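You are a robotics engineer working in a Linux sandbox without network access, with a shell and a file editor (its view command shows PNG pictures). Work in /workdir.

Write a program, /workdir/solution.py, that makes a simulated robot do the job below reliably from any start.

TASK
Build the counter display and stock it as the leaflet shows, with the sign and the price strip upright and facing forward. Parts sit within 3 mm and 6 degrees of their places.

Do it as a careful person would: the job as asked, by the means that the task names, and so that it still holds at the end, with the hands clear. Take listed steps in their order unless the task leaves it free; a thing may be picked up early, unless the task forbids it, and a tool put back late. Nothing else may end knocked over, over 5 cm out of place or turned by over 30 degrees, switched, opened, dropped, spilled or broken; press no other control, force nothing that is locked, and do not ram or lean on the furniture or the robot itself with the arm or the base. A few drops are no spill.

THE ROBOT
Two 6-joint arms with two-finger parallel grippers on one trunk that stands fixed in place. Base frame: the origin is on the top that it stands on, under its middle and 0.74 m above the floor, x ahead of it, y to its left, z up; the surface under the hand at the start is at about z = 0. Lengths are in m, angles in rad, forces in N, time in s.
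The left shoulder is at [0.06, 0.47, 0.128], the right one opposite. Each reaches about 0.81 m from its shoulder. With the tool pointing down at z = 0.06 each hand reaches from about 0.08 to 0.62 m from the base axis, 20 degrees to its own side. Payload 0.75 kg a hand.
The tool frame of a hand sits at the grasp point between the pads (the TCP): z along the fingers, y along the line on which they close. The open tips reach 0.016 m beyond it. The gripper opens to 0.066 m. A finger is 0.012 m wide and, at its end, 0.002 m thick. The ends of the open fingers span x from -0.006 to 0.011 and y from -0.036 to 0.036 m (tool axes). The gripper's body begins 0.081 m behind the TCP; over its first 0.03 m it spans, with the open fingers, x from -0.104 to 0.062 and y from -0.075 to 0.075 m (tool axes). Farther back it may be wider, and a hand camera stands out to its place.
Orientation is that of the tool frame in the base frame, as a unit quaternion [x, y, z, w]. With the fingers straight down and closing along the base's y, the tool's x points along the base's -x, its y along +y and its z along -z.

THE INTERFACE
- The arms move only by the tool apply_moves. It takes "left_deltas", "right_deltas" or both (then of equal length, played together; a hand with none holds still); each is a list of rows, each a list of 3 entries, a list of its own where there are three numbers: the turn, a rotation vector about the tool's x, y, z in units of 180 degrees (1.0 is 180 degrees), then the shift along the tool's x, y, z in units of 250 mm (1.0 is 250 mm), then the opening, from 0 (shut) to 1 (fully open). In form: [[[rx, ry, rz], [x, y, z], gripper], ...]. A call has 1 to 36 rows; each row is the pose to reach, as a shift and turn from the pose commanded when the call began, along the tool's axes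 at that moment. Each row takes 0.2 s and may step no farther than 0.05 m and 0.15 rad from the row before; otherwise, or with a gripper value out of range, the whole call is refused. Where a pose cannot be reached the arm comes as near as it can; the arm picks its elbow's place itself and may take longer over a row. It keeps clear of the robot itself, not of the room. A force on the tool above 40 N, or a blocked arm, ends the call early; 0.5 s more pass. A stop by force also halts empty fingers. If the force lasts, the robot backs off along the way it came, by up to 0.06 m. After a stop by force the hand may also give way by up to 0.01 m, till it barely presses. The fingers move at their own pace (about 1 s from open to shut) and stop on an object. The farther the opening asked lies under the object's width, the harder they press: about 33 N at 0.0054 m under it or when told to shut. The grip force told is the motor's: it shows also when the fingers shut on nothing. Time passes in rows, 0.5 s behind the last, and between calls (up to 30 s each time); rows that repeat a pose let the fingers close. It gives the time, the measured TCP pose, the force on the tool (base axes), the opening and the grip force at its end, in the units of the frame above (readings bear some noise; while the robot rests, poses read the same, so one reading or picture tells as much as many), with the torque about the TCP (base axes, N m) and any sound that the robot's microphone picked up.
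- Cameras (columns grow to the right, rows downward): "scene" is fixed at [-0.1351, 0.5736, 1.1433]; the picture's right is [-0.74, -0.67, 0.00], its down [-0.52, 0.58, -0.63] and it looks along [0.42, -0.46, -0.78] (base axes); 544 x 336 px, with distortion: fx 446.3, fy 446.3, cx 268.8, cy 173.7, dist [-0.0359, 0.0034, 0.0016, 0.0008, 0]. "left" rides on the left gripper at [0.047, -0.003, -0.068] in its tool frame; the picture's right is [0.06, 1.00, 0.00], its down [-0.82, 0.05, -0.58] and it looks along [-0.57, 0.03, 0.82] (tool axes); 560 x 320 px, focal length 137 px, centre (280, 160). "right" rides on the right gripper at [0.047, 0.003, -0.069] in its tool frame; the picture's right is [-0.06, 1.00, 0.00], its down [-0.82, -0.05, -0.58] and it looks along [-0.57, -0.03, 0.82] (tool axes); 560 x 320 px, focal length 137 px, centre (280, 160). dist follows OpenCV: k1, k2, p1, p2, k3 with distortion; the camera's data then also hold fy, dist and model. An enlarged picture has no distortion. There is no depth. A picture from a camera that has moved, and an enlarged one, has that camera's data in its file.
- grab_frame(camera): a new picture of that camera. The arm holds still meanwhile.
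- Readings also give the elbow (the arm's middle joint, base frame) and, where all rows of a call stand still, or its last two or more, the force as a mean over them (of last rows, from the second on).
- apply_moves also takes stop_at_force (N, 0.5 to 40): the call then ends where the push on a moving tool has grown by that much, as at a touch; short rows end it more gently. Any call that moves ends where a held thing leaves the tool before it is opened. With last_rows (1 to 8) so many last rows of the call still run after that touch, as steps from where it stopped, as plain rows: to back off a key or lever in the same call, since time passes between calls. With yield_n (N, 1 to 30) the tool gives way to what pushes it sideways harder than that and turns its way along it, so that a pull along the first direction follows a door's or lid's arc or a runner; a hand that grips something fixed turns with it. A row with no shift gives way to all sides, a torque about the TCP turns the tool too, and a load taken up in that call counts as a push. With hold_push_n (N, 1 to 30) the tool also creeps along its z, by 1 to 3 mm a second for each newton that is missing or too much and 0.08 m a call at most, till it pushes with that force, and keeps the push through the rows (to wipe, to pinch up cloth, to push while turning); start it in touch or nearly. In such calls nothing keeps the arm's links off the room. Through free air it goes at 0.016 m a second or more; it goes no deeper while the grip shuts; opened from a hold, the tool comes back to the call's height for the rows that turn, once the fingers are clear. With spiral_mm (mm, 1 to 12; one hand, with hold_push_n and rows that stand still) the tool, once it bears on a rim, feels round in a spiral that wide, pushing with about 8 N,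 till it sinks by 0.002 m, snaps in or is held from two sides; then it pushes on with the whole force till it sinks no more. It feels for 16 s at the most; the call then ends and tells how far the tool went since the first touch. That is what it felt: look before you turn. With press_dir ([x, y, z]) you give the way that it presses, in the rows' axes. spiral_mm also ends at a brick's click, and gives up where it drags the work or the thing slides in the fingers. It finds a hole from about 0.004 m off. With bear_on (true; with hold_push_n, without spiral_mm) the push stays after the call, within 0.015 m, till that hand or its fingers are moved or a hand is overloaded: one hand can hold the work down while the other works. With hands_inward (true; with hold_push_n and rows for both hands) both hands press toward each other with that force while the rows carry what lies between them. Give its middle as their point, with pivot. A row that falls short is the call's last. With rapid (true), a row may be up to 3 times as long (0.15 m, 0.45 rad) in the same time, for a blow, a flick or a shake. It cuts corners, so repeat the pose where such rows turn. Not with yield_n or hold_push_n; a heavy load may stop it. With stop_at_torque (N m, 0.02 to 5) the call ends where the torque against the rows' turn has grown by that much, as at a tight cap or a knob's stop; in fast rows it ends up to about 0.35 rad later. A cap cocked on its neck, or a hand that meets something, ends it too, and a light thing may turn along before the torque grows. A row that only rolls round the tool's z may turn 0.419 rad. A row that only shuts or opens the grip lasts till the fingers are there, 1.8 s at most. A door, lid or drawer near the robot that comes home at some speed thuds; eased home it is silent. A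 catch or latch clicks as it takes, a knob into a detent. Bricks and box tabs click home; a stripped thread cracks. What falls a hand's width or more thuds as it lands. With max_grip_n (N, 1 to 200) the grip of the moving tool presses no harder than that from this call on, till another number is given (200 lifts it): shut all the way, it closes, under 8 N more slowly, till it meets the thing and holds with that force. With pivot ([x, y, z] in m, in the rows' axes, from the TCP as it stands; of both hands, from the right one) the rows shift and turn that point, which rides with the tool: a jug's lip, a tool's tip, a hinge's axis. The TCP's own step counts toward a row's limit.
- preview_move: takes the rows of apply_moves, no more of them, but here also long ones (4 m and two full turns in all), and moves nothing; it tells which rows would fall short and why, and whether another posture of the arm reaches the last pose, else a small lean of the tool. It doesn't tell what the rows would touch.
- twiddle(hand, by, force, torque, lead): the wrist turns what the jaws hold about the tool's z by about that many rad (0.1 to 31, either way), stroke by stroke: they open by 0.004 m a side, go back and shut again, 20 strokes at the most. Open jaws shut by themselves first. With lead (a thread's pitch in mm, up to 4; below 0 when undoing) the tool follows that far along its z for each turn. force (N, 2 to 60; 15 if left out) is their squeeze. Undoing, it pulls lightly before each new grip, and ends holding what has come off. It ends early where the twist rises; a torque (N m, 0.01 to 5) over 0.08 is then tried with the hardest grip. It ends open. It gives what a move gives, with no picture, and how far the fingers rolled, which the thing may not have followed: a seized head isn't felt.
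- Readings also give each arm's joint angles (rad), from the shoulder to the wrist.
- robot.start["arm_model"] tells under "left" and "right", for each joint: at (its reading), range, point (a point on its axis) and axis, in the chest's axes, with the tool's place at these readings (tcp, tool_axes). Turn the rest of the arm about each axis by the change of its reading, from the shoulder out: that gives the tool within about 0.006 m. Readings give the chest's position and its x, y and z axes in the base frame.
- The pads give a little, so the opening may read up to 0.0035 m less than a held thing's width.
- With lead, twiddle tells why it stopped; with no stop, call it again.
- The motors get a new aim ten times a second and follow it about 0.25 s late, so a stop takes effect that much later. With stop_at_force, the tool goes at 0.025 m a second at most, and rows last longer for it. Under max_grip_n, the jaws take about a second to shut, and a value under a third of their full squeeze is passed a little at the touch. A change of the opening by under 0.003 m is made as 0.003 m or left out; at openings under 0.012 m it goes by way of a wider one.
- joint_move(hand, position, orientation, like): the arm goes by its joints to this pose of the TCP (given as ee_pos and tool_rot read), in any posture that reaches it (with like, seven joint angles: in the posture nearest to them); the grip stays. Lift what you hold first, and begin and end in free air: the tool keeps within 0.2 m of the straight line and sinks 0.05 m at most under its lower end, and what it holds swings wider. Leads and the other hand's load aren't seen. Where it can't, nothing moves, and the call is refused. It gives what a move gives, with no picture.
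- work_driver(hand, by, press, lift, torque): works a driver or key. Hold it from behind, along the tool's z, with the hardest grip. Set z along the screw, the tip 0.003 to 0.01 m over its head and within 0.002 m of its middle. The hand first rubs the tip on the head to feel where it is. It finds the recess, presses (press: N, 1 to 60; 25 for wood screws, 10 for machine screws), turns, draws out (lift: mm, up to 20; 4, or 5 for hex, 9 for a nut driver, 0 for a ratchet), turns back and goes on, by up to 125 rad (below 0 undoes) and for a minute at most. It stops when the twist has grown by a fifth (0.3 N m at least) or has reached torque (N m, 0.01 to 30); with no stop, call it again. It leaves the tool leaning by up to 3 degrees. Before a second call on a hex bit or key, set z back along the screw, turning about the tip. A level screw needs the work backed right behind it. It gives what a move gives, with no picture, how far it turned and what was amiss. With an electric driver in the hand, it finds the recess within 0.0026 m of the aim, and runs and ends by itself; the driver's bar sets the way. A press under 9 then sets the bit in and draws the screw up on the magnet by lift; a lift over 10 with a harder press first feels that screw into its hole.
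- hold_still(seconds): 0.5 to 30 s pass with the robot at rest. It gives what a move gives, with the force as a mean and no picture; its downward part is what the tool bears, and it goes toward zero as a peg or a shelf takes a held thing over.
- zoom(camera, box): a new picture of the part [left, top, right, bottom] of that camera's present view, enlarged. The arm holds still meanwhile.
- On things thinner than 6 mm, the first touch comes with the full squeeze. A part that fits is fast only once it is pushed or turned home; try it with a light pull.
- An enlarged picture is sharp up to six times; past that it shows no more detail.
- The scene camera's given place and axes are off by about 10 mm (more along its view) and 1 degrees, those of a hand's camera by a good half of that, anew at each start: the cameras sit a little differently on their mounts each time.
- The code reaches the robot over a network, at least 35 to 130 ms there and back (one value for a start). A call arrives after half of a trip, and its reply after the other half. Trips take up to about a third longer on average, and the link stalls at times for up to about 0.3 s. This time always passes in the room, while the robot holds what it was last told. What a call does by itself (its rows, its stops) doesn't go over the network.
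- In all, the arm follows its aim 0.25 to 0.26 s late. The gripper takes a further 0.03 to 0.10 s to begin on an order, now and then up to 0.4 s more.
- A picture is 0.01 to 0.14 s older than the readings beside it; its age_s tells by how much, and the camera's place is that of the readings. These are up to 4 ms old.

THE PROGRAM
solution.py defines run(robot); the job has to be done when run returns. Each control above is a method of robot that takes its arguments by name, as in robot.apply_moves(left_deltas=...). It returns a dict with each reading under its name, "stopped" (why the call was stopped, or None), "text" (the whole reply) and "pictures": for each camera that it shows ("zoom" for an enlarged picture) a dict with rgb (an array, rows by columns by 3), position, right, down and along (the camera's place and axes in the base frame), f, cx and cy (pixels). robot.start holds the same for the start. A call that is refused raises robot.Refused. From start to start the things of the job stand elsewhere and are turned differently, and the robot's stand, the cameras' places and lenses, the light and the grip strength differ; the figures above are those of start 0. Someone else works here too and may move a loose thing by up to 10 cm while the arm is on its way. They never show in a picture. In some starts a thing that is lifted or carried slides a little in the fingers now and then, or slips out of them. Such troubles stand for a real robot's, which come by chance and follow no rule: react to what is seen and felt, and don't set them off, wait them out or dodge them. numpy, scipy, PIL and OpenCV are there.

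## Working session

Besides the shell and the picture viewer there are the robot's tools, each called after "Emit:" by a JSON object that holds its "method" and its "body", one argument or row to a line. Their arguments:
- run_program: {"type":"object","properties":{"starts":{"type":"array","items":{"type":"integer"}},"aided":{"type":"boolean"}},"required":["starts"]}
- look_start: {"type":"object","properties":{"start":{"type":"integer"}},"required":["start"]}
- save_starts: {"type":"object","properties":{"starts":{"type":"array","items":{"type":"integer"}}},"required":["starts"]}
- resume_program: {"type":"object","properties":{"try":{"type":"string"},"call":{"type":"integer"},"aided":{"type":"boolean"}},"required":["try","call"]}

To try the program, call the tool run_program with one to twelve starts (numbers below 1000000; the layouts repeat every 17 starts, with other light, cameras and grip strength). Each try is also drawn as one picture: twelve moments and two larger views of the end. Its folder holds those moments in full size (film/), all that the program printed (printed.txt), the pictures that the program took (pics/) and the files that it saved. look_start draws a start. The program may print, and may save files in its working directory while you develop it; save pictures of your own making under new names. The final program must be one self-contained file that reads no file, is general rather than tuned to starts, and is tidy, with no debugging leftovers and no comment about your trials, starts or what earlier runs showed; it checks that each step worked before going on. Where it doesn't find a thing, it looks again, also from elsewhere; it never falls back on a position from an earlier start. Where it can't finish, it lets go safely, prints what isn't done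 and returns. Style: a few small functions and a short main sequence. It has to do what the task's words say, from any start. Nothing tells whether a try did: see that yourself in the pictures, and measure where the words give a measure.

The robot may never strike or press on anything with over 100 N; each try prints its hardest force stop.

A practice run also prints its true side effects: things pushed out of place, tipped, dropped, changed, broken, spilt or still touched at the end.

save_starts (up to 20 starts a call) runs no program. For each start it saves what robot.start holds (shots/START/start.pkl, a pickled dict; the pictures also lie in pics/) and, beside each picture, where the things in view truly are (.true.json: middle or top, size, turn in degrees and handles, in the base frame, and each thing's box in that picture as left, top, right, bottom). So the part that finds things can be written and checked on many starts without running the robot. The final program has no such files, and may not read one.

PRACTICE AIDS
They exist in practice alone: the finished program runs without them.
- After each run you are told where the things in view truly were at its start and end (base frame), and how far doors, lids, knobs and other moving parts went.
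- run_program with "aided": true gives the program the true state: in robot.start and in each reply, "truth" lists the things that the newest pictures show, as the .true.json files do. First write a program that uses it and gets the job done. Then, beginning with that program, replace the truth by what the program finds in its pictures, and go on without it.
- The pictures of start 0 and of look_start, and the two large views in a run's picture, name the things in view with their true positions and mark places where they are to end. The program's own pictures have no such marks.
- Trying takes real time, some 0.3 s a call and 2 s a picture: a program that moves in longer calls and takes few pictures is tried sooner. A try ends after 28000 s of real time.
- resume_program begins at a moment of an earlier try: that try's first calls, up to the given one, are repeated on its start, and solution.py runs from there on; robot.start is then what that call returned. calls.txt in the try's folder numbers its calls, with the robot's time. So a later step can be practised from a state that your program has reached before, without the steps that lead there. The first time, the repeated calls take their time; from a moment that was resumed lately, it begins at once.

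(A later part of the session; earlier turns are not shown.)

```bash
cd /workdir && cat src/6_cell.py
```

```text
# ---------------------------------------------------------------- moving about and looking

class Obstacles:
    """What an arm has to keep clear of: the table, bodies, and the balls of the other arm."""

    def __init__(self, bodies, balls=np.array([[0, 0, -1, 0]])):
        solids = [[planes @ inv(body.T) for planes, _, hollow in body.shape.parts if not hollow] for body in bodies]
        parts = sum(solids, [])
        self.planes, self.balls = np.vstack(parts), balls
        self.parts, self.bodies = (np.cumsum([0] + [len(group) for group in groups[:-1]]) for groups in (parts, solids))

    def distances(self, points):
        """From each point to each body."""
        to_parts = np.maximum.reduceat(points @ self.planes[:, :3].T + self.planes[:, 3], self.parts, 1)
        return np.minimum.reduceat(to_parts, self.bodies, 1)

    def gaps(self, balls):
        """The room between the balls and each obstacle."""
        centres = balls[:, :3]
        robot = (cdist(centres, self.balls[:, :3]) - self.balls[:, 3]).min(1) - 0.01
        return (np.c_[self.distances(centres), robot, centres[:, 2]] - balls[:, 3:]).min(0)

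    def gap(self, balls):
        return self.gaps(balls).min()


def strain(q):
    """How awkward a posture is: a nearly straight elbow, or joints near their ends."""
    room = np.minimum(q - LIMITS[0], LIMITS[1] - q) / [0.06, 0.1, 0.1, 0.3, 0.25, 0.3]
    return 4 * max(0, 1.0 - q[2]) ** 2 + np.maximum(0, 1 - room) ** 2 @ [1.5, 0.5, 0.5, 0.5, 0.5, 0.5]


def route(arm, start, goal, clear, roomy):
    """Postures from start to goal with clear ways between them, if any are found: two trees grow toward each other."""
    def link(tree, q):
        nearest = sorted(tree, key=lambda way: len(way) + norm(way[-1] - q))[:4]
        return next((way + [q] for way in nearest if clear(way[-1], q)), None)

    if clear(start, goal):
        return [start, goal]
    trees = [[start]], [[goal]]
    for attempt in range(1000):
        reach = 0.02 + attempt * 3e-4
        between = arm.tool(start + (goal - start) * np.clip(RANDOM.uniform(-0.3, 1.3), 0, 1))
        aside = twist(RANDOM.normal(0, np.repeat([reach / 2, reach * 2], 3)))
        q = arm.joints(raised(between, RANDOM.uniform(0, 4 * reach)) @ aside)
        if roomy(q):
            links = [link(tree, q) for tree in trees]
            if all(links):
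                return links[0] + links[1][-2::-1]
            for tree, way in zip(trees, links):
                tree += [way] * bool(way)


class Cell:
    """The robot and what is known of the table."""

    def __init__(self, robot):
        self.robot, self.arms = robot, [Arm(robot, 'left'), Arm(robot, 'right')]
        self.plinth, self.things = Body(None, PLINTH), parts_of_display()
        self.fixtures, self.unseen = {}, True

    def other(self, arm):
        return self.arms[arm is self.arms[0]]

    def held_by(self, arm):
        return [thing for thing in self.things if thing.parent is arm]

    def bodies(self):
        return [body for body in (self.plinth, *self.things) if body.local is not None]

    def obstacles(self, arm, alone=False, without=None):
        """The other arm counts with room to go up and down, unless it will be out of the way."""
        bodies = [body for body in self.bodies() if body.parent is not arm and body is not without]
        bodies += list(self.fixtures.values()) + [Body(self.plinth.T, UNSEEN)] * self.unseen
        balls = self.other(arm).balls(self.other(arm).q, self.other(arm).width)
        swept = np.vstack([balls + [0, 0, z, 0] for z in (-0.025, 0.035)])
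        return Obstacles(bodies) if alone else Obstacles(bodies, swept)

    def travel(self, arm, T):
        """Takes the tool and what it holds to a pose, by the joints and round what is in the way."""
        if not arm.in_step:
            arm.get_in_step()
        start, goal, obstacles = arm.q, arm.joints(T), self.obstacles(arm)
        load = np.vstack([np.zeros((0, 3))] + [apply(t.local, t.shape.points[::5]) for t in self.held_by(arm)])

        def gaps(q):
            carried = np.c_[apply(arm.tool(q), load), np.zeros(len(load))]
            return obstacles.gaps(np.vstack([arm.balls(q, arm.width), carried]))

        def clear(growth, a, b):
            for q in RANDOM.permutation(arm.swing(a, b, 0.008)[:-1]):
                away = norm(arm.tool(q)[:3, 3] - ends, axis=1, keepdims=True)
                needed = np.minimum((rooms + growth * away).min(0), 0.02)
                if not allowed(q, 0.022 * (away.min() < 0.05)) or (gaps(q) < needed).any():
                    return False
            return True

        ends = np.array([arm.T[:3, 3], T[:3, 3]])
        rooms = np.array([np.minimum(room, max(room.min(), 7 * MM)) for room in (gaps(start), gaps(goal))]) - 1.5 * MM
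        for growth, room in ((0.12, 0.025), (0.03, 0.012)):
            way = route(arm, start, goal, functools.partial(clear, growth), lambda q: allowed(q) and gaps(q).min() > room)
            if way:
                break
        else:
            raise Trouble(f'there is no clear way for the {arm.name} arm')
        arm.follow([q for a, b in zip(way, way[1:]) for q in [a, *arm.swing(a, b)]])
        arm.get_in_step()

    def park(self, arm):
        T = pose((0.27, -0.5 * arm.sign, 0.34 if self.held_by(arm) else 0.24), lean(0, 10))
        if norm(arm.T[:3, 3] - T[:3, 3]) > 0.02:
            self.travel(arm, T)

    def robot_balls(self, arm, q):
        """The robot's parts that can hide something from this arm's camera."""
        other = self.other(arm)
        return np.vstack([hand_balls(arm.tool(q), arm.width)[:2 * len(FINGER)], other.balls(other.q, other.width)])

    def look(self, arm, points=None, camera=None):
        """A picture from the arm's camera, enlarged round the points if there are any."""
        if points is None:
            picture = self.robot.grab_frame(camera=arm.name)['pictures'][arm.name]
        else:
            seen = apply(inv(arm.T @ arm.eye), points)
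            uv = np.clip(FRAME / 2 + arm.focal * seen[:, :2] / np.maximum(seen[:, 2:], 0.01), 0, FRAME)
            half = FRAME / 2 * np.clip(((np.ptp(uv, axis=0) + 14) / FRAME).max(), 1 / 5, 1)
            middle = np.clip((uv.min(0) + uv.max(0)) / 2, half, FRAME - half)
            corners = np.r_[middle - half, middle + half].tolist()
            reply = self.robot.zoom(camera=arm.name, box=corners)
            DEV['truth'] = DEV.get('truth', [])[-3:] + [reply.get('truth', [])]  #dev
            picture = reply['pictures']['zoom']
        arm.q = arm.refined(arm.q, camera_pose(picture) @ inv(arm.mount), 0.012)
        return View(picture, camera or Body(arm.T @ arm.eye), arm.white, self.robot_balls(arm, arm.q))

    def viewpoints(self, arm, targets, distances, tilts, count):
        """Random free poses of the tool whose camera sees a target just beside the fingertips, with their views."""
        obstacles = self.obstacles(arm)
        blank = {'rgb': np.zeros((*FRAME[::-1], 3), np.uint8), 'f': arm.focal, 'cx': FRAME[0] / 2, 'cy': FRAME[1] / 2}
        for target in RANDOM.choice(targets, count):
            R = lean(RANDOM.uniform(0, 360), RANDOM.uniform(*tilts), RANDOM.uniform(-180, 180))
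            T = pose(target - R @ (arm.eye[:3, 3] + np.array([-0.15, 0, 0.99]) * RANDOM.uniform(*distances)), R)
            q = arm.joints(T)
            if allowed(q) and strain(q) < 0.6 and obstacles.gap(arm.balls(q, OPEN)) > 0.022:
                yield T, View(blank, Body(T @ arm.eye), arm.white, self.robot_balls(arm, q))

    def visit(self, arm, choices):
        """Goes to the best of the (score, pose) choices to which there is a way."""
        for _, T in sorted(choices, key=lambda choice: -choice[0])[:4]:
            try:
                return self.travel(arm, T)
            except Trouble as trouble:
                print('visit', trouble)  #dev
                continue
        raise Trouble(f'the {arm.name} arm finds no place to look from')


# ---------------------------------------------------------------- getting to know the table

LOOSE, CAMERA = spread(1, 0.8), spread(1.5, 0.4)
PLINTH_RESTS = resting(PLINTH, range(-39, 40, 3))


def on_table(body):
    """The spread of a body that can slide and turn on the table; a round one is not turned about its own axis."""
    up = body.T[2, :3] ** 2
    return spread(10 - 9.7 * up, 0.1 + 4.9 * up * [1, 1, not getattr(body, 'round', False)])


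class Surveyor(Cell):
    """Finds out where the cameras, the fingers and the parts are."""

    def find_plinth(self):
        """A first idea of where the plinth is, which also tells roughly where the leaflets stand."""
        for arm in self.arms * 4:
            T, score = search(PLINTH, PLINTH_RESTS, [self.look(arm)])[0]
            print('plinth', round(score, 2))  #dev
            if score > 0.3:
                break
            arm.go(raised(arm.T, 0.03) @ pose(turn=rz(0.25 * arm.sign)))
        else:
            raise Trouble('the plinth is not to be seen')
        self.plinth.put(T)
        self.fixtures = {'leaflet': Body(T @ pose((0.13, -0.36, 0)), LEAFLET), 'next': Body(T, NEIGHBOURS),
                         'leaflet end': Body(T @ pose((0.13, -0.27, 0)), LEAFLET),
                         'far leaflet': Body(T @ pose((0.15, 0.63, 0)), LEAFLET),
                         'pole': Body(np.eye(4), POLE, self.arms[0].base),
                         **{arm.name: Body(pose(arm.shoulder * [1, 1, 0]), ARM_BASE, arm.base) for arm in self.arms}}

    def sight_plinth(self, arm):
        """From where the plinth shows, learns where the arm's camera is; gives how far off it was reckoned."""
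        view = self.look(arm, self.plinth.points(9) if len(arm.sightings) > 3 else None)
        reckoned = view.camera.T
        for T in [self.plinth.T] + [T for T, _ in search(PLINTH, PLINTH_RESTS, [view])[:3]]:
            view.camera.put(self.plinth.T @ inv(T) @ reckoned)
            share, covariance = fit([view], {view.camera: spread(15, 4)}, [self.plinth], [self.plinth],
                                    (20, 14, 8, 4, 2, 2))
            print('cal', arm.name, round(share[self.plinth], 2), dev_gap(reckoned, view.camera.T))  #dev
            if share[self.plinth] > 0.72:
                arm.calibrate(view.camera.T, covariance)
                return norm((view.camera.T @ inv(reckoned) @ self.plinth.T - self.plinth.T)[:3, 3])
        return np.inf

    def calibrate(self, arm):
        """Looks at the plinth from many sides, till it shows where it is expected."""
        self.sight_plinth(arm)
        self.park(self.other(arm))
        for _ in range(20):
            choices = []
            for T, view in self.viewpoints(arm, [self.plinth.T[:3, 3] + [0, 0, 0.02]], (0.2, 0.32), (0, 50), 500):
                q, shown = arm.joints(T), view.shows(self.plinth.points(25), [self.plinth]).mean()
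                novelty = min([norm((q - seen) * [3, 2, 2, 1, 1, 0.5]) for seen, _, _ in arm.sightings] + [1.5])
                choices.append((shown ** 3 * novelty - 0.03 * norm(q - arm.q), T))
            self.visit(arm, choices)
            if self.sight_plinth(arm) < 4 * MM and len(arm.sightings) >= 9:
                return
        raise Trouble(f'the {arm.name} camera does not make out the plinth')

    def get_ready(self):
        for arm in self.arms:
            arm.sightings = []
        self.find_plinth()
        for arm in self.arms:
            self.calibrate(arm)

    def scan(self):
        """Pictures from places that together show all of the table."""
        def gain(view):
            near = np.minimum(1, 0.35 / norm(points - view.camera.T[:3, 3], axis=1))
            return view.shows(points, self.bodies()) * near ** 3

        points = TABLE[22:180:11, 30:290:11].reshape(-1, 3) + [0, 0, 0.02]
        seen, views, self.unseen = np.zeros(len(points)), [], True
        for arm, count in zip(self.arms[::-1], (6, 4)):
            self.park(self.other(arm))
            for _ in range(0 if self.held_by(arm) else count):
                places = self.viewpoints(arm, points[points[:, 1] * arm.sign < 0.15], (0.28, 0.42), (0, 30), 500)
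                self.visit(arm, [((gain(view) * 0.3 ** seen).sum(), T) for T, view in places])
                views.append(self.look(arm))
                seen += gain(views[-1])
        self.unseen = False
        return views

    def guesses(self, thing, last, views):
        """Poses at which the thing may be, with scores: where it last was, then where its colours show. Where
        another thing stands is left out."""
        others, core = Obstacles(self.bodies()), thing.shape.points[::9] * 0.9 + thing.shape.centre * 0.1
        twins = [other for other in self.bodies() if other.shape is thing.shape]
        if last is not None and all(norm((twin.T - last)[:3, 3]) > 0.02 for twin in twins):
            yield last, 0.3
        for group in thing.rests:
            yield from [(T, score) for T, score in search(thing.shape, group, views)
                        if score > 0.07 and others.distances(apply(T, core)).min() > 0][:4]

    def match(self, body, T, views):
        """Fits the body from that pose on; gives the share of its edges that the views show."""
        body.put(T)
        return fit(views, {body: on_table(body)}, [body], self.bodies(), (9, 5, 3))[0][body]

    def seek(self, thing, last, views):
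        """Puts the thing where its colours and edges show best; tells whether it was found."""
        best, place = 0, None
        for T, score in self.guesses(thing, last, views):
            share = self.match(thing, T, views) if score * 0.7 > best else 0
            if share: print('   seek', thing.name, round(score, 2), round(share, 2), T[:3, 3].round(3))  #dev
            if share > 0.12 and share * score > best:
                best, place = share * score, thing.T
            if share > 0.6:
                break
        thing.put(place)
        return best > 0

    def survey(self):
        """Finds the plinth, the parts that are not yet in place, the rack and the leaflet."""
        views = self.scan()
        dev_survey(self, views)  #dev
        self.locate(views)
        dev_located(self, views)  #dev

    def locate(self, views):
        loose = [thing for thing in self.things if not thing.done and thing.parent not in self.arms]
        last = {body: body.T for body in self.bodies()}
        if not any(self.match(self.plinth, T, views) > 0.3
                   for T in (self.plinth.T, search(PLINTH, PLINTH_RESTS, views)[0][0])):
            self.plinth.put(last[self.plinth])
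            raise Trouble('the plinth is not to be seen')
        for thing in loose:
            thing.put(None)
        for thing in loose:
            thing.found = self.seek(thing, last.get(thing), views)
        for thing in loose:
            if not thing.found:
                thing.put(last.get(thing))
        found = [thing for thing in loose if thing.found]
        fit(views, {view.camera: CAMERA for view in views} | {thing: on_table(thing) / 3 for thing in found},
            [self.plinth, *found], self.bodies(), (4, 2))
        for shape, way in ((SIDE, (0.3, 1)), (SPRAY, (0.3, -1))):
            twins = [thing for thing in found if thing.shape is shape and thing.T[2, 3] < 0.03]
            for thing, T in zip(twins, sorted([twin.T for twin in twins], key=lambda T: T[:2, 3] @ way)):
                thing.put(T)
        if 'rack' not in self.fixtures:
            self.fixtures['rack'] = Body(self.plinth.T @ pose((0, 0.285, 0)), RACK)
        T, score = search(LEAFLET, [pose(turn=self.fixtures['rack'].T[:3, :3])], views)[0]
        if score > 0.2:
            self.fixtures['leaflet'] = self.fixtures['leaflet end'] = Body(T, LEAFLET)
```

```bash
cd /workdir && cat src/7_job.py
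```

```text
# ---------------------------------------------------------------- handling the parts

CLEAR, HOVER, GAPE = 0.05, 8 * MM, 16 * MM
SLIDE = spread(np.array([6, 0.3, 6]), np.array([0.5, 10, 0.5]))


def station(arm, T, rise, opening, obstacles, slack=0):
    """What it costs to bring the tool straight down to a pose; infinite where that can't be done."""
    postures = []
    for height in np.linspace(rise, 0, 4):
        postures.append(arm.joints(raised(T, height)))
        if not allowed(postures[-1], slack) or np.abs(postures[-1] - postures[0]).max() > 1:
            return np.inf
    gap = min(obstacles.gap(arm.balls(q, opening)) for q in postures)
    return np.inf if gap < -1.5 * MM - 0.1 * slack else max(map(strain, postures)) + 2 * max(0, 1 - gap / 0.008) ** 2


def best_turn(arm, thing, T, grasp, opening, obstacles, slack=0):
    """The cost of the grasp with the thing at that pose, and which of the thing's alike turns is best for it."""
    rise = max(CLEAR, thing.depth + 0.025)
    costs = [station(arm, T @ turn @ grasp, rise, opening, obstacles, slack) for turn in thing.alike]
    return min(costs), thing.alike[np.argmin(costs)]


def heights(thing, seat):
    """How far each point of the thing's foot is above where it belongs."""
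    foot = thing.shape.points[thing.shape.points[:, 2] < 0.1 * MM]
    return (apply(thing.T, foot) - apply(seat, foot))[:, 2]


def aside(thing, seat):
    """How far the thing stands beside that place, however it may lean."""
    spine = np.outer(np.linspace(0, 2, 5), thing.shape.centre)
    return norm((apply(thing.T, spine) - apply(seat, spine))[:, :2], axis=1).min()


def sits(thing, seat):
    return aside(thing, seat) < (2 if thing.slides else 2.7) * MM and np.abs(heights(thing, seat)).max() < 4.5 * MM


class Builder(Surveyor):
    """Takes the parts to their seats."""

    def __init__(self, robot):
        super().__init__(robot)
        self.sign = next(thing for thing in self.things if thing.shape is SIGN)

    def seat_of(self, thing):
        """Where the thing's seat now is, going by what bears it."""
        shifts = [np.zeros(3)] * (not thing.supports)
        for support in thing.supports:
            points, rim = support.shape.points, thing.seat[:3, 3] + [0, 0, thing.depth]
            touch = np.clip(apply(inv(support.seat), rim), points.min(0), points.max(0))
            shifts.append(apply(support.T, touch) - apply(self.plinth.T @ support.seat, touch))
        return pose(np.mean(shifts, 0) * [1, 0.5 if thing.slides else 1, 0]) @ self.plinth.T @ thing.seat

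    def plan(self, thing, start, end):
        """The cheapest way to move the thing between two poses with one grasp: its cost, the arm, the grasp, and
        the turn of the thing to which the grasp applies."""
        best, itself = (np.inf,), Obstacles([Body(raised(np.eye(4), 1), thing.shape)])
        around = {arm: self.obstacles(arm, alone=True, without=thing) for arm in self.arms}
        for grasp, arm in itertools.product(thing.grasps, self.arms):
            cost = grasp.cost + 0.5 * thing.troubles * RANDOM.random()
            if cost < best[0] and itself.gap(hand_balls(raised(grasp.T, 1), 0)[-len(GRIPPER):]) > -3 * MM:
                cost += best_turn(arm, thing, raised(end, thing.drop), grasp.T, grasp.width + 4 * MM, around[arm])[0]
                if cost < best[0]:
                    take, turn = best_turn(arm, thing, start, grasp.lean @ grasp.T, grasp.width + GAPE, around[arm])
                    best = min(best, (cost + take, arm, grasp, turn), key=lambda plan: plan[0])
        return best

    @contextlib.contextmanager
    def foreseen(self, thing):
        """For planning: lets the parts that come before this one stand in their seats."""
        earlier = {t: (t.local, t.parent) for t in self.things[:self.things.index(thing)] if not t.done}
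        for t in earlier:
            t.put(self.plinth.T @ t.seat)
        yield
        for t in earlier:
            t.local, t.parent = earlier[t]

    def clear_spots(self, thing):
        """Random poses in which the thing would stand free on the table."""
        obstacles = self.obstacles(self.arms[0], alone=True, without=thing)
        for x, y, yaw in RANDOM.uniform((-0.25, -0.45, 0), (0.2, 0.15, 2 * np.pi), (6000, 3)):
            T = self.plinth.T @ pose((x, y, 0), rz(yaw))
            if obstacles.distances(apply(T, thing.shape.points[::15])).min() > (0.05 if thing.round else 0.02):
                yield T

    def stopovers(self, thing):
        """Places where the thing can be left for a while: clear spots, or for a side the other one's free slot."""
        sides = [side for side in self.things if side.shape is thing.shape is SIDE]
        slots = [self.seat_of(side) for side in sides if side is not thing]
        free = [T for T in slots if all(aside(side, T) > 0.02 for side in sides if side.found)]
        return self.clear_spots(thing) if thing.stands else free

    def next_leg(self, thing):
        """The plan for the thing's next move, and where that ends if not at its seat."""
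        def onward(T):
            with self.foreseen(thing):
                return self.plan(thing, T, self.seat_of(thing))

        direct = onward(thing.T)
        legs = [(direct[0], direct, None)]
        for count, T in enumerate(itertools.islice(self.stopovers(thing), 30 if thing.round else 200)):
            if thing.stands and min(leg[0] for leg in legs) < (1.4 + 0.1 * count if thing.round else 3 + 0.04 * count):
                break
            first = self.plan(thing, thing.T, T)
            if first[0] < np.inf:
                legs.append((1 + first[0] + onward(T)[0], first, T))
        cost, plan, stop = min(legs, key=lambda leg: leg[0])
        if cost == np.inf:
            raise Trouble(f'neither arm can take the {thing.name} to its place')
        print('==', thing.name, plan[1].name, round(cost, 2), 'direct', round(direct[0], 2), 'tilt', round(np.degrees(np.arcsin(-plan[2].T[2, 0]))), (apply(plan[2].T, PINCH) / MM).round(), None if stop is None else stop[:3, 3].round(3))  #dev
        return plan[1:], stop

    def sight(self, thing, arm, reaches):
        """Takes a close look at a thing that stands, and fits it from several places if the first fit is poor."""
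        start, view, results = thing.T, self.look(arm, thing.points(5)), []
        for x, y in ((0, 0), (12, 0), (-12, 0), (0, 12), (0, -12)):
            thing.put(pose(start[:3, :3] @ (x, y, 0) * [MM, MM, 0]) @ start, thing.parent)
            share, _ = fit([view], {thing: on_table(thing)}, [thing], self.bodies(), reaches)
            results.append((share[thing] - 0.1 * bool(results), thing.T))
            print('pick look', round(share[thing], 2), dev_gap(start, thing.T))  #dev
            if share[thing] > 0.5:
                break
        share, T = max(results, key=lambda result: result[0])
        thing.put(T if share > 0.3 else start, thing.parent)
        dev_show(self, [view], [thing], 'pick')  #dev
        if share <= 0.3:
            raise Trouble(f'the {thing.name} is not where it was')

    def grip(self, thing, arm, grasp, turn):
        """Comes down on the thing in steps, looking after each, and pinches it."""
        def tool(height=0):
            return raised(thing.T @ grasp.lean @ grasp.T, height)

        thing.put(thing.T @ turn, thing.parent)
        self.park(self.other(arm))
        self.travel(arm, tool(CLEAR))
        arm.jaws(grasp.width + GAPE)
        self.sight(thing, arm, (10, 6, 3, 1.5, 1))
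        for height in (0.022, 0):
            arm.go(tool(height), 0.012)
            self.sight(thing, arm, (4, 2.5, 1.5, 1))
        if not arm.settle(tool()):
            raise Trouble(f'the {arm.name} hand does not get down to the {thing.name}')
        arm.jaws(0)
        print('grip', arm.width, dev_gap(tool(), arm.T))  #dev
        if abs(arm.width + 1.2 * MM - grasp.width) > 2 * MM:
            raise Trouble(f'the fingers did not close on the {thing.name}')
        off = untwist(inv(tool()) @ arm.T) * [1, 0, 1, 0, 1, 0]
        thing.home, thing.grasp = thing.T, grasp
        thing.put(arm.T @ inv(grasp.T @ twist(off)), arm)

    def pick(self, thing, arm, grasp, turn):
        self.grip(thing, arm, grasp, turn)
        arm.go(raised(arm.T, thing.depth + 0.025), 0.01)
        self.fit_held(thing, [self.look(arm, thing.points(5))])

    def spot_for(self, thing, grasp):
        """A handy clear spot of the table for the held thing, with the tool at that pose in the thing's axes."""
        arm, obstacles = thing.parent, self.obstacles(thing.parent, alone=True)
        spots = list(itertools.islice(self.clear_spots(thing), 800))
        costs = [station(arm, T @ grasp, CLEAR, OPEN, obstacles) + 0.2 * norm(arm.joints(T @ grasp) - arm.q) for T in spots]
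        if min(costs, default=np.inf) == np.inf:
            raise Trouble(f'there is no room to stand the {thing.name} on the table')
        return spots[np.argmin(costs)]

    def straighten(self, thing):
        """Turns a held plate back between the fingers: rocks it on to its foot on the table, under a light grip."""
        arm = thing.parent
        meant = pose(apply(inv(thing.local), PINCH), thing.grasp.T[:3, :3]) @ pose(-PINCH)
        tool = self.spot_for(thing, meant) @ meant
        now, then = (apply(tool @ T, thing.shape.points) for T in (thing.local, inv(meant)))
        touch = pose((then - now)[now[:, 2].argmin()]) @ tool
        print('stand', thing.name, tool[:3, 3], dev_gap(inv(meant), thing.local))  #dev
        self.travel(arm, raised(touch, 0.025))
        arm.go(raised(touch, -2 * MM), 0.004, free=False)
        arm.jaws(0, force=5)
        arm.go(raised(tool, -4 * MM), 0.003, free=False)
        print('stood', dev_gap(tool @ inv(meant), arm.T @ inv(meant)), DEV['force'], arm.width)  #dev
        arm.jaws(0)
        thing.put(arm.T @ inv(meant), arm)
        arm.rise(CLEAR)

    def set_down(self, thing, T=None):
        """Stands the held thing on the table, at that pose or at any clear spot, and lets go."""
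        arm = thing.parent
        T = self.spot_for(thing, inv(thing.local)) if T is None else T
        self.park(self.other(arm))
        self.travel(arm, raised(T, 0.035) @ inv(thing.local))
        with contextlib.suppress(Trouble):
            self.fit_held(thing, [self.look(arm, thing.points(5))])
        arm.go(raised(T, 0.012) @ inv(thing.local), 0.008)
        arm.go(raised(T, -4 * MM) @ inv(thing.local), 0.004, free=False)
        print('set down', dev_gap(T, thing.T))  #dev
        arm.jaws(thing.grasp.width + GAPE)
        thing.put(pose((thing.T - T)[:3, 3] * [1, 1, 0]) @ T)
        arm.rise(CLEAR)

    def watch(self, holder, thing):
        """Brings the free arm's camera to where it sees the held thing's foot broadside, and from another side than
        the holder's camera."""
        arm, foot, choices = self.other(holder), thing.T[:3, 3], []
        low = RANDOM.permutation(thing.points()[thing.shape.points[:, 2] < 0.03])[:40]
        length = np.linalg.svd(low - low.mean(0))[2][0] * (not thing.round)
        own = foot - (holder.T @ holder.eye)[:3, 3]
        for T, view in self.viewpoints(arm, [foot], (0.18, 0.33), (25, 80), 1500):
            way = foot - view.camera.T[:3, 3]
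            angles = norm(np.cross(way, own)) / norm(way) / norm(own) * (1 - 0.9 * (way @ length / norm(way)) ** 2)
            shown = [view.shows(points, self.bodies()).mean() for points in (low, self.plinth.points(20))]
            choices.append((shown[0] * shown[1] ** 0.5 * angles / norm(way) ** 0.3, T))
        self.visit(arm, choices)

    def fit_held(self, thing, views, around={}):
        """Finds how the thing sits in the fingers, along with the bodies and cameras around it; tries other turns
        and slides between the fingers if the first fit is poor."""
        arm = thing.parent
        pinch = Body(arm.T @ pose(PINCH))
        thing.put(thing.T, pinch)
        start, sought, results = (pinch.local, thing.local), [body for body in around if body.shape], []
        before = {b: b.local for b in sought}  #dev
        up, along = arm.T[2, :3], np.cross(arm.T[2, :3], (0, 1, 0))
        nudges = [pose(turn=ry(a * DEG)) for a in (0, 7, -7, 15, -15, 25, -25)] + [pose(-10 * MM * up)]
        for nudge in nudges + [pose(slide * MM * along) for slide in (12, -12, 24, -24)]:
            pinch.local, thing.local = start[0] @ nudge, start[1]
            share, _ = fit(views, around | {pinch: SLIDE, thing: LOOSE}, [thing, *sought], self.bodies(),
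                           (9, 6, 4, 2.5, 1.5, 1))
            results.append((share[thing] - 0.06 * bool(results), thing.T, [share[body] for body in sought]))
            print('  held', len(results) - 1, dev_gap(start[0] @ start[1], thing.T), *[f"{getattr(b, 'name', 'plinth')} {share[b]:.2f} {dev_gap(before[b], b.local) if b is self.plinth else ''}" for b in share])  #dev
            around, sought = {}, []
            if share[thing] > 0.6:
                break
        share, T, _ = max(results, key=lambda result: result[0])
        thing.put(T if share > 0.2 else start[0] @ start[1], arm)
        dev_show(self, views, [thing, *before])  #dev
        if share <= 0.2 or np.median(results[0][2] or 1) < 0.3:
            raise Trouble(f'the {thing.name} or the display is not where it should be')

    def inspect(self, thing, arms):
        """Pictures of the thing and the display, and the cameras and bodies whose poses they are to settle."""
        views, foot = [], thing.points()[thing.shape.points[:, 2] < 0.04]
        for arm in arms:
            views.append(self.look(arm, np.vstack([self.plinth.points(5), thing.points(5)])))
            if thing.shape.radius < 0.1:
                views.append(self.look(arm, np.vstack([foot, foot - [0, 0, HOVER + 5 * MM]]), views[-1].camera))
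        built = {t: LOOSE for t in self.things if t.done and not t.round}
        return views, {view.camera: CAMERA for view in views} | {self.plinth: on_table(self.plinth) / 4} | built

    def peck(self, arm, thing, seat, rim, wide):
        """Tries the opening lightly, a little to one side or the other, till the thing sinks in."""
        for _ in range(3):
            T = pose(np.r_[RANDOM.normal(0, wide, 2), 0]) @ seat
            arm.go(raised(T, rim + 3 * MM) @ inv(thing.local), 0.005)
            above = dev_gap(raised(seat, rim), thing.T)  #dev
            arm.go(raised(T, rim - 4 * MM) @ inv(thing.local), 0.003, free=False)
            print('peck', above, dev_gap(raised(seat, rim), thing.T))  #dev
            if heights(thing, seat).mean() < rim - 2 * MM:
                return True
        return False

    def insert(self, arm, thing, seat, exact):
        """Works the thing down into its place, with both cameras telling how far it has got."""
        def lower(height, shift=(0, 0, 0), free=False):
            arm.go(pose(shift) @ raised(seat(), thing.drop + height) @ inv(thing.local), 0.004, free)

        last = np.inf
        for attempt in range(10):
            self.fit_held(thing, *self.inspect(thing, self.arms))
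            height, low = heights(thing, seat()).max(), heights(thing, seat()).min()
            print('heights', (low / MM).round(1), (height / MM).round(1), dev_gap(seat(), thing.T))  #dev
            if height < thing.drop + min(2 + 0.25 * attempt, 3.5) * MM:
                if aside(thing, seat()) < (1.3 + 0.15 * attempt if exact else 6) * MM:
                    return
                arm.go(raised(arm.T, 5 * MM))
                lower(4 * MM, free=True)
                lower(-1 * MM)
            elif low < thing.depth - 4 * MM < height - 1 * MM and not thing.supports:
                uphill = np.r_[thing.T[2, :2], 0] * (np.ptp(thing.shape.points, axis=0) > 0.01)
                shift = seat()[:3, :3] @ uphill / norm(uphill) * -3 * MM
                print('slide', shift)  #dev
                arm.go(pose(shift + (seat() - thing.T)[:3, 3] * [1, 1, 0]) @ arm.T, free=False)
                lower(-2 * MM, shift)
            elif height < min(thing.depth - 2 * MM, last - 1.5 * MM) or self.peck(
                    arm, thing, seat(), min(height, thing.depth), min(attempt, 5) * 0.12 * MM):
                lower(-1 * MM)
            last = height if height > thing.drop + 2 * MM else np.inf
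        raise Trouble(f'the {thing.name} does not go in')

    def turn_for(self, thing, T):
        """The best of the alike turns in which the held thing can be let down to that pose, if there is one."""
        cost, turn = best_turn(thing.parent, thing, raised(T, thing.drop), inv(thing.local), thing.grasp.width,
                               self.obstacles(thing.parent, alone=True), slack=0.015)
        return turn if cost < np.inf else None

    def carry(self, thing, T):
        """Brings the held thing over that pose, minding how it turns between the fingers; gives its alike turn."""
        arm, front = thing.parent, pose(self.plinth.T[:3, 0] * -thing.ahead)
        self.park(self.other(arm))
        for _ in range(4):
            held, turn = thing.local, self.turn_for(thing, T)
            if turn is not None:
                self.travel(arm, front @ front @ raised(T @ turn, thing.depth + 0.025) @ inv(held))
            elif thing.stands:
                break
            else:
                self.straighten(thing)
            self.fit_held(thing, [self.look(arm, thing.points(5))])
            if turn is not None and norm(untwist(inv(held) @ thing.local)[3:]) < 5 * DEG:
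                arm.go(front @ raised(T @ turn, thing.depth + HOVER) @ inv(thing.local), 0.008)
                return turn
        raise Trouble(f'the {thing.name} can not be put in as it is held')

    def place(self, thing, stop, turn):
        """Lets the held thing down, so turned, into its seat or another slot; lets go, and sees where it rests."""
        def spot():
            return self.seat_of(thing) if stop is None else stop

        arm = thing.parent
        self.watch(arm, thing)
        self.insert(arm, thing, lambda: spot() @ turn, thing.slides and stop is None)
        arm.jaws(thing.grasp.width + 5 * MM)
        thing.put(pose((thing.T - spot())[:3, 3] * [0.5, 0.5, 0]) @ spot(), self.plinth if stop is None else None)
        arm.rise(CLEAR)
        arm.jaws(OPEN)
        views, around = self.inspect(thing, self.arms)
        share, _ = fit(views, around | {thing: 2 * LOOSE}, [thing, *[body for body in around if body.shape]],
                       self.bodies(), (8, 5, 3, 1.5, 1))
        print('left', round(share[thing], 2), dev_gap(spot(), thing.T))  #dev
        dev_sign(self)  #dev
        dev_show(self, views, list(share))  #dev
        if share[thing] < 0.3:
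            raise Trouble(f'the {thing.name} did not stay where it was put')

    def near_seat(self, thing):
        return thing.found and thing.parent not in self.arms and aside(thing, self.seat_of(thing)) < 0.015

    def review(self):
        """Looks at the display from two sides, and notes which parts sit in their places."""
        placed = list(filter(self.near_seat, self.things))
        points, views = np.vstack([body.points(12) for body in (self.plinth, *placed)]), []
        for arm in self.arms:
            if not self.held_by(arm):
                self.park(self.other(arm))
                places = self.viewpoints(arm, [points.mean(0)], (0.22, 0.32), (30, 70), 400)
                self.visit(arm, [(view.shows(points, self.bodies()).mean(), T) for T, view in places])
                views.append(self.look(arm, points))
        for thing in placed:
            thing.put(thing.T, self.plinth)
        free = {view.camera: CAMERA for view in views} | dict.fromkeys(placed, LOOSE)
        free[self.plinth] = on_table(self.plinth) / 4
        share, _ = fit(views, free, [self.plinth, *placed], self.bodies(), (6, 4, 2.5, 1.5))
        print('review', *[f'{t.name} {share[t]:.2f} {dev_gap(self.seat_of(t), t.T)}' for t in placed], sep='\n      ')  #dev
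        dev_show(self, views, list(share), 'review')  #dev
        dev_sign(self)  #dev
        for thing in placed[::-1]:
            bears = any(other.done and thing in other.supports for other in self.things)
            thing.found = bears or share[thing] > 0.2
            thing.done = bears or thing.found and sits(thing, self.seat_of(thing))
            thing.troubles += not thing.done

    def deliver(self, thing, stop):
        """Takes the held thing to that stopover, or to its seat if there is none."""
        if stop is not None and thing.stands:
            turn = self.turn_for(thing, stop)
            self.set_down(thing, None if turn is None else stop @ turn)
        else:
            self.place(thing, stop, self.carry(thing, self.seat_of(thing) if stop is None else stop))

    def install(self, thing):
        """Brings the thing to its seat, by way of another place where one grasp will not do. If it is still in the
        hand after trouble, it is tried again or put back, in turns."""
        if not thing.found:
            raise Trouble(f'the {thing.name} has not been found')
        for _ in range(4):
            if thing.parent in self.arms:
                self.deliver(thing, thing.stop if thing.troubles % 2 else thing.home)
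            else:
                plan, thing.stop = self.next_leg(thing)
                if thing.slides and self.near_seat(thing):
                    self.grip(thing, *plan)
                    self.place(thing, None, np.eye(4))
                else:
                    self.pick(thing, *plan)
                    self.deliver(thing, thing.stop)
            thing.done = sits(thing, self.seat_of(thing))
            if thing.done:
                return
        raise Trouble(f'the {thing.name} does not come to sit right')

    def make_room(self, thing):
        """Sets a jar or spray aside now if it would be hard to get at once the display stands."""
        try:
            plan, stop = self.next_leg(thing)
        except Trouble:
            return
        if stop is not None:
            self.pick(thing, *plan)
            self.deliver(thing, stop)

    def back_off(self):
        """After trouble: notes what has left the fingers, and raises the hands clear."""
        reply = self.robot.hold_still(seconds=1)
        for arm in self.arms:
            arm.read(reply)
            for thing in self.held_by(arm):
                if arm.width < (thing.grasp.width - 1.2 * MM) / 2:
                    thing.put(None)
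                    thing.found = False
            if not self.held_by(arm):
                arm.jaws(arm.width + 8 * MM)
            if arm.T[2, 3] < 0.23:
                arm.rise(0.06)
            if not self.held_by(arm):
                arm.jaws(OPEN)

    def held(self):
        return [thing for thing in self.things if thing.parent in self.arms]

    def to_do(self):
        """The parts that are still to be tried; only the one in a hand, if there is one."""
        return [thing for thing in self.held() or self.things
                if not thing.done and thing.troubles < 6 and all(support.done for support in thing.supports)]

    def build(self):
        for thing in self.held():
            if thing.stands:
                self.set_down(thing)
        if any(self.near_seat(thing) and not thing.done for thing in self.things):
            self.review()
        for thing in self.things[::-1]:
            if thing.round and thing.found and thing.troubles < 3 and not (self.sign.done or self.held()):
                with thing.blamed():
                    self.make_room(thing)
        while self.to_do():
            thing = self.to_do()[0]
            with thing.blamed():
                self.install(thing)
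            if not self.to_do():
                self.review()

    def finish(self):
        """Puts back what a hand still holds, and takes the hands away."""
        self.unseen = False
        for thing in self.held():
            attempt(self.deliver, thing, thing.home)
        for thing in self.held():
            attempt(self.set_down, thing)
        for arm in self.arms:
            attempt(self.park, arm)


def attempt(step, *arguments):
    """Runs a step; tells whether it worked, and prints why if not."""
    try:
        step(*arguments)
        return True
    except Exception as trouble:
        print('Trouble:', trouble)
        if not isinstance(trouble, Trouble): print('CRASH', traceback.format_exc()[-900:])  #dev
        return False


def run(robot):
    job = Builder(robot)
    if any(attempt(job.get_ready) for _ in range(3)):
        for _ in range(20):
            if attempt(job.survey) and attempt(job.build):
                break
            attempt(job.back_off)
            dev_trouble(job)  #dev
        job.finish()
    for thing in job.things:
        if not thing.done:
            print(f'Not done: the {thing.name} is not in its place.')
```

```bash
cd /workdir && cat src/dev.py src/exp_stand.py lg.sh build.py ed.py show.py
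```

```text
import pickle, builtins, time, traceback
np.set_printoptions(precision=3, suppress=True, linewidth=200)
DEV = dict(shots=0, t0=time.time(), log=None)
def print(*a, **k):
    if DEV['log']: builtins.print('%4d' % (time.time() - DEV['t0']), *a, **k, file=DEV['log'], flush=True)
    if not DEV['log']: builtins.print(*a, **k)
    elif str(a[0]).startswith(('Not', 'Trouble', 'CRASH')):
        DEV['said'] = DEV.get('said', 0) + 1
        if DEV['said'] <= 5: builtins.print(' '.join(map(str, a))[-160:])
        if str(a[0]) == 'CRASH' and DEV['said'] > 3: raise SystemExit
def dev_gap(A, B):
    x = untwist(inv(A) @ B)
    return '[%.1f %.1f %.1f | %.1f %.1f %.1f]' % (*(x[:3] / MM), *(x[3:] / DEG))
def dev_draw(cell, view, sought, reach=1):
    im = cv2.resize(np.ascontiguousarray(view.rgb[..., ::-1]), None, fx=2, fy=2, interpolation=cv2.INTER_CUBIC)
    for body in sought:
        index, uv, *_ = view.outline(body, cell.bodies())
        for u in uv: cv2.circle(im, (int(2 * u[0]), int(2 * u[1])), 2, (0, 0, 255), -1)
        _, _, pixels, normal = view.edges(body, cell.bodies(), reach * MM)
        for u in pixels: cv2.circle(im, (int(2 * u[0]), int(2 * u[1])), 1, (0, 255, 0) , -1)
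    return im
def dev_views(views):
    return [dict(png=cv2.imencode('.png', v.rgb)[1], f=v.f, c=v.centre, T=v.camera.T, cam=id(v.camera), white=v.white, balls=v.balls) for v in views]
def dev_show(cell, views, sought, tag='fit', **more):
    every = (cell.plinth, *cell.things)
    pickle.dump(dict(views=dev_views(views), poses=[b.T if b.local is not None else None for b in every], sought=[every.index(b) for b in sought],
                     done=[t.done for t in cell.things], fixtures={k: b.T for k, b in cell.fixtures.items()}, **more), open('%03d%s.pkl' % (DEV['shots'], tag), 'wb'))
    print('      #%03d%s' % (DEV['shots'], tag)); DEV['shots'] += 1
def dev_survey(cell, views):
    dev_show(cell, views, [], 'survey', truth=cell.robot.start.get('truth'), base=[a.base.T for a in cell.arms], errors=[a.errors for a in cell.arms])
def dev_located(cell, views):
    for t in cell.things:
        if not t.done: print('  at', t.name, (apply(inv(cell.plinth.T) @ t.T, t.shape.centre).round(3), 'up %.2f' % t.T[2, 2]) if t.found else 'NOT FOUND')
    print('  leaflet', (inv(cell.plinth.T) @ cell.fixtures['leaflet'].T)[:2, 3].round(3))
def dev_trouble(cell):
    r = cell.robot.grab_frame(camera='scene')
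    for t in r.get('truth', ()): print('   truth', t['name'], t['centre'], t['yaw'], t['tilt'], t['foot_top_z'])
def dev_truth(cell, truth):
    names = {'right side': 'stepped side', 'left side': 'stepped side', 'white board': 'white step board', 'green board': 'green step board', 'price strip': 'yellow price strip', 'sign': 'blue header sign', 'spray': 'sealed spray'}
    pool = sorted(truth, key=lambda t: t['centre'][0] if t['name'] == 'stepped side' else 0.3 * t['centre'][0] - t['centre'][1])
    P = [t for t in pool if t['name'] == 'display plinth'][0]
    W = cell.plinth.T @ inv(pose((*P['centre'][:2], 0), rz((P['yaw'] + 90) * DEG)))
    out = {}
    for thing in cell.things:
        name = names.get(thing.name, thing.name.replace(' jar', ' balm jar'))
        t = next((t for t in pool if t['name'] == name), None)
        if t is None: continue
        pool.remove(t)
        T = pose((*t['centre'][:2], round(t['foot_top_z'][0], 3) if t['foot_top_z'][0] < 0.002 else 0.004), rz((t['yaw'] + 90) * DEG))
        if 'side' in name: T = T @ pose((0.004, 0, 0))
        out[thing] = W @ T
    return out
def dev_sign(cell):
    seen = {}
    for truth in DEV.get('truth', []):
        for t in truth:
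            if t['name'] == 'stepped side': seen['RL'[int(t['centre'][1] > cell.plinth.T[1, 3])]] = t
            elif t['name'] in ('blue header sign', 'display plinth'): seen[t['name'][0]] = t
    if 'b' in seen and seen['b']['centre'][2] > 0.12:
        print('true', {k: (*t['centre'][:2], t['yaw']) for k, t in sorted(seen.items())}, 'est', dev_gap(cell.plinth.T @ cell.sign.seat, cell.sign.T))
dev_run = run
def run(robot):
    DEV['log'] = open('log.txt', 'w')
    try: dev_run(robot)
    except Exception: print('CRASH', traceback.format_exc()[-900:])
    finally: pickle.dump(DEV.get('moves'), open('dev.pkl', 'wb'))


_pick0 = Builder.pick
def exp_pick(self, thing, arm, grasp, turn):
    _pick0(self, thing, arm, grasp, turn)
    if DEV['exp'] and not thing.stands and thing not in DEV.setdefault('tested', []):
        DEV['tested'].append(thing)
        tilt = 20 * DEG * (1 if grasp.T[2, 0] < 0 else -1)
        for g in (grasp._replace(T=grasp.T @ pose(PINCH) @ pose(turn=ry(tilt)) @ pose(-PINCH)), grasp):
            thing.grasp = g
            try:
                self.straighten(thing); self.fit_held(thing, [self.look(arm, thing.points(5))])
                print('EXP after', dev_gap(inv(g.T), thing.local))
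            finally: thing.grasp = grasp
Builder.pick = exp_pick
_run0 = run
def run(robot):
    DEV['exp'] = np.allclose(robot.start['left_ee_pos'][:2], (0.3334, 0.3378), atol=3e-4)
    _run0(robot)
#!/bin/bash
# lg.sh run_start pattern-from [n] [width]
grep -v '#0\|#1\|seek\|  at \|truth\|  off\|^ *[0-9]* cal\|held [1-9]' runs/$1/log.txt | sed 's/right side/R/g; s/left side/L/g; s/white board/W/g; s/green board/G/g; s/price strip/strip/g; s/plinth/P/g' | grep -A${3:-30} -m1 -- "$2" | cut -c1-${4:-170}
"""python3 build.py [extra files in src] ; 'final' strips the dev lines"""
import sys,glob,re
final='final' in sys.argv
extra=[a for a in sys.argv[1:] if a!='final']
files=sorted(glob.glob('src/[0-9]_*.py'))+([] if final else ['src/dev.py'])+['src/%s.py'%e for e in extra]
s=''.join(open(f).read() for f in files)
if final: s=''.join(l for l in s.splitlines(True) if not l.rstrip().endswith('#dev'))
open('solution.py','w').write(s); compile(s,'solution.py','exec'); print(len(s.splitlines()),'lines')
def edit(p,*pairs):
    s=open('src/'+p).read()
    for a,b in pairs:
        if isinstance(a,tuple):
            i=s.index(a[0]); j=s.index(a[1],i) if a[1] else len(s); s=s[:i]+b+s[j:]
        else:
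            assert s.count(a)==1,(p,a,s.count(a))
            s=s.replace(a,b)
    open('src/'+p,'w').write(s)
"""python3 - run pattern... < show.py : draws the saved fits into tmp/show.jpg"""
import sys
exec(open('off.py').read())
ims=[]
for pat in sys.argv[2:]:
    st,pat=pat.split(':') if ':' in pat else ('',pat)
    pat,sel=pat.split('.') if '.' in pat else (pat,None)
    path=sorted(glob.glob('runs/%s%s/%s*.pkl'%(sys.argv[1],st,pat)))[0]
    c,views,sought=load(path)
    for k,v in enumerate(views):
        if sel and str(k) not in sel: continue
        im=dev_draw(c,v,sought or c.bodies()); cv2.putText(im,'%s:%s.%d'%(st,pat,k),(5,30),0,1,(255,0,255),2); ims.append(im)
cols=2 if len(ims)<7 else 3
while len(ims)%cols: ims.append(ims[0]*0)
im=np.vstack([np.hstack(ims[k:k+cols]) for k in range(0,len(ims),cols)])
sc=min(1,1600/im.shape[1],1400/im.shape[0])
cv2.imwrite('tmp/show.jpg',cv2.resize(im,None,fx=sc,fy=sc,interpolation=cv2.INTER_AREA))
```

```bash
cd /workdir && ./lg.sh 022_start83 "== R" 75 200
```

```text
 275 == R left 1.88 direct inf tilt -15 [ 8.  0. 60.] [0.327 0.085 0.006]
 287 pick look 0.94 [-1.4 -0.8 -0.0 | -0.0 0.0 -0.1]
 289 pick look 0.93 [-0.1 0.1 0.1 | -0.0 0.0 -0.1]
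 290 pick look 0.99 [0.1 0.0 0.1 | -0.0 0.0 -0.0]
 292 grip 0.005 [0.7 0.4 0.6 | -0.2 0.1 -0.0]
 294   held 0 [-0.8 -0.6 0.6 | -0.3 0.2 -0.1] R 0.81 
 300   held 0 [0.4 -0.1 0.4 | 0.0 -0.3 -0.2] R 0.79 
 311   held 0 [-0.4 0.2 -0.9 | 0.0 0.2 -0.1] R 0.74  P 0.98 [-0.5 -0.4 0.0 | -0.0 -0.0 -0.1]
 311 heights 20.7 21.1 [0.0 1.4 20.9 | 0.4 0.2 -0.1]
 313 peck [0.0 -0.6 3.5 | -0.2 0.0 -0.1] [-0.1 -1.5 -2.4 | -0.3 -0.0 -0.1]
 319   held 0 [-0.4 0.2 0.2 | 0.2 0.3 -0.0] R 0.77  P 0.96 [-0.1 0.0 -0.0 | -0.0 -0.0 -0.0]
 319 heights 0.3 0.5 [-0.7 -0.6 0.4 | 0.2 0.1 -0.2]
 326 left 0.82 [-0.5 -0.7 0.3 | -0.0 0.0 -0.6]
 326 Trouble: string indices must be integers, not 'numpy.bool'
 326 CRASH all last):
  File "solution.py", line 1468, in attempt
    step(*arguments)
    ~~~~^^^^^^^^^^^^
  File "solution.py", line 1450, in build
    self.install(thing)
    ~~~~~~~~~~~~^^^^^^^
  File "solution.py", line 1397, in install
    self.deliver(thing, thing.stop)
    ~~~~~~~~~~~~^^^^^^^^^^^^^^^^^^^
  File "solution.py", line 1380, in deliver
    self.place(thing, stop, self.carry(thing, self.seat_of(thing) if stop is None else stop))
    ~~~~~~~~~~^^^^^^^^^^^^^^^^^^^^^^^^^^^^^^^^^^^^^^^^^^^^^^^^^^^^^^^^^^^^^^^^^^^^^^^^^^^^^^^
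  File "solution.py", line 1342, in place
    dev_sign(self)  #dev
    ~~~~~~~~^^^^^^
  File "solution.py", line 1542, in dev_sign
    if t['name'] == 'stepped side': seen['RL'[t['centre'][1] > cell.P.T[1, 3]]] = t
                                         ~~~~^^^^^^^^^^^^^^^^^^^^^^^^^^^^^^^^^^^^^^
TypeError: string indices must be integers, not 'numpy.bool'

 444   leaflet [ 0.172 -0.305]
 446 == purple jar right 0.16 direct 0.16 tilt -20 [ 0.  0. 25.] None
 448 == teal jar right 0.29 direct 0.29 tilt -30 [ 0.  0. 25.] None
 450 == orange jar right 0.29 direct 0.29 tilt -30 [ 0.  0. 25.] None
 452 == red jar right 0.33 direct 0.33 tilt -20 [ 0.  0. 25.] None
 455 == spray right 0.33 direct 0.33 tilt -30 [ 0.  0. 28.] None
 456 == spray right 0.33 direct 0.33 tilt -30 [ 0.  0. 28.] None
 459 == spray right 0.62 direct 0.62 tilt -30 [ 0.  0. 28.] None
 459 == spray left 0.16 direct 0.16 tilt -30 [ 0.  0. 28.] None
 461 == R right 1.0 direct 1.0 tilt -40 [16.  0. 48.] None
 481 pick look 0.63 [-1.0 -1.5 -0.2 | 0.1 0.0 0.2]
 484 pick look 0.85 [-0.0 -0.1 -0.2 | -0.0 0.0 0.0]
 485 pick look 0.76 [-0.1 -0.1 -0.4 | -0.0 0.0 0.0]
 488 grip 0.005 [1.0 -0.6 1.2 | 0.1 -0.1 0.1]
 490   held 0 [-0.3 -1.3 -1.0 | 0.0 0.1 -0.1] R 0.80 
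 494   held 0 [-0.1 -0.2 -0.2 | -0.1 0.4 -0.2] R 0.69 
 510   held 0 [-0.0 -1.1 0.4 | -0.6 -0.2 -0.6] R 0.77  P 0.82 [-0.5 -0.1 -0.0 | 0.0 0.0 -0.0]
 510 heights 21.8 22.2 [0.5 3.4 22.0 | -0.2 -0.3 -0.6]
 513 peck [0.4 1.0 5.2 | 0.2 -0.2 -0.3] [2.1 0.9 -1.1 | 0.1 -0.5 -0.1]
 517 peck [0.9 -0.4 0.5 | -0.2 0.0 -0.0] [1.6 1.4 -0.9 | 0.0 -0.4 0.2]
 520 peck [-1.9 1.6 2.6 | 0.1 0.2 0.1] [0.7 0.8 -0.8 | -0.1 -0.3 0.3]
 526   held 0 [-0.8 -0.2 0.4 | 0.1 0.7 0.1] R 0.70  P 0.81 [-0.2 -0.6 -0.0 | 0.0 0.0 -0.0]
 526 heights 13.6 14.1 [0.7 4.3 13.9 | 0.3 0.3 0.5]
 530 peck [0.3 1.7 4.2 | 0.3 -0.0 0.5] [0.4 2.5 -0.7 | 0.2 -0.3 0.6]
 533 peck [-0.2 0.2 3.4 | -0.0 0.1 0.0] [1.5 1.5 -0.9 | 0.3 -0.2 -0.0]
 535 peck [-0.6 1.8 2.8 | 0.3 -0.0 0.2] [-0.3 -0.6 -0.9 | 0.1 -0.4 0.4]
 541   held 0 [-0.4 -0.2 0.1 | -0.0 0.5 -0.0] R 0.76  P 0.85 [0.1 -0.1 -0.0 | 0.0 0.0 0.0]
 541 heights 13.6 13.7 [-0.1 2.6 13.7 | 0.5 0.1 0.5]
 544 peck [0.6 -1.7 2.3 | -0.1 0.1 -0.2] [0.7 0.6 -0.7 | 0.2 -0.4 0.1]
 547 peck [-0.6 -0.6 2.0 | -0.2 0.3 -0.1] [1.8 0.4 -0.8 | 0.2 -0.2 0.0]
 550 peck [-0.5 0.7 2.8 | 0.3 -0.1 0.1] [-0.7 0.6 -0.9 | 0.0 -0.4 0.5]
 554   held 0 [-0.4 -0.0 0.1 | 0.1 0.5 0.2] R 0.77  P 0.84 [0.0 -0.2 -0.0 | 0.0 0.0 -0.0]
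 554 heights 13.6 13.8 [-0.7 4.0 13.7 | 0.5 0.1 0.8]
 559 peck [0.1 -1.0 2.6 | -0.3 0.1 -0.1] [2.1 0.5 -0.9 | 0.1 -0.3 -0.1]
 561 peck [-1.0 -0.3 3.1 | -0.2 0.2 -0.0] [1.3 0.6 -0.6 | 0.0 -0.2 0.3]
 564 peck [-0.7 0.2 3.2 | 0.2 -0.0 0.1] [0.6 1.1 -0.9 | 0.1 -0.5 0.7]
 569   held 0 [-0.4 -0.1 0.3 | -0.2 0.6 -0.0] R 0.80  P 0.85 [0.1 -0.0 -0.0 | 0.0 0.0 0.0]
 569 heights 13.6 13.7 [0.6 4.2 13.7 | 0.2 0.0 0.8]
 572 peck [-0.3 -1.1 1.0 | -0.4 0.2 0.2] [0.9 1.2 -0.5 | 0.2 -0.3 0.2]
 575 peck [-0.6 0.2 3.6 | 0.0 0.1 0.4] [0.0 1.4 -0.8 | 0.0 -0.4 0.5]
 578 peck [-0.2 -1.2 1.5 | -0.2 0.2 0.2] [0.1 -0.0 -0.7 | 0.1 -0.3 0.3]
```

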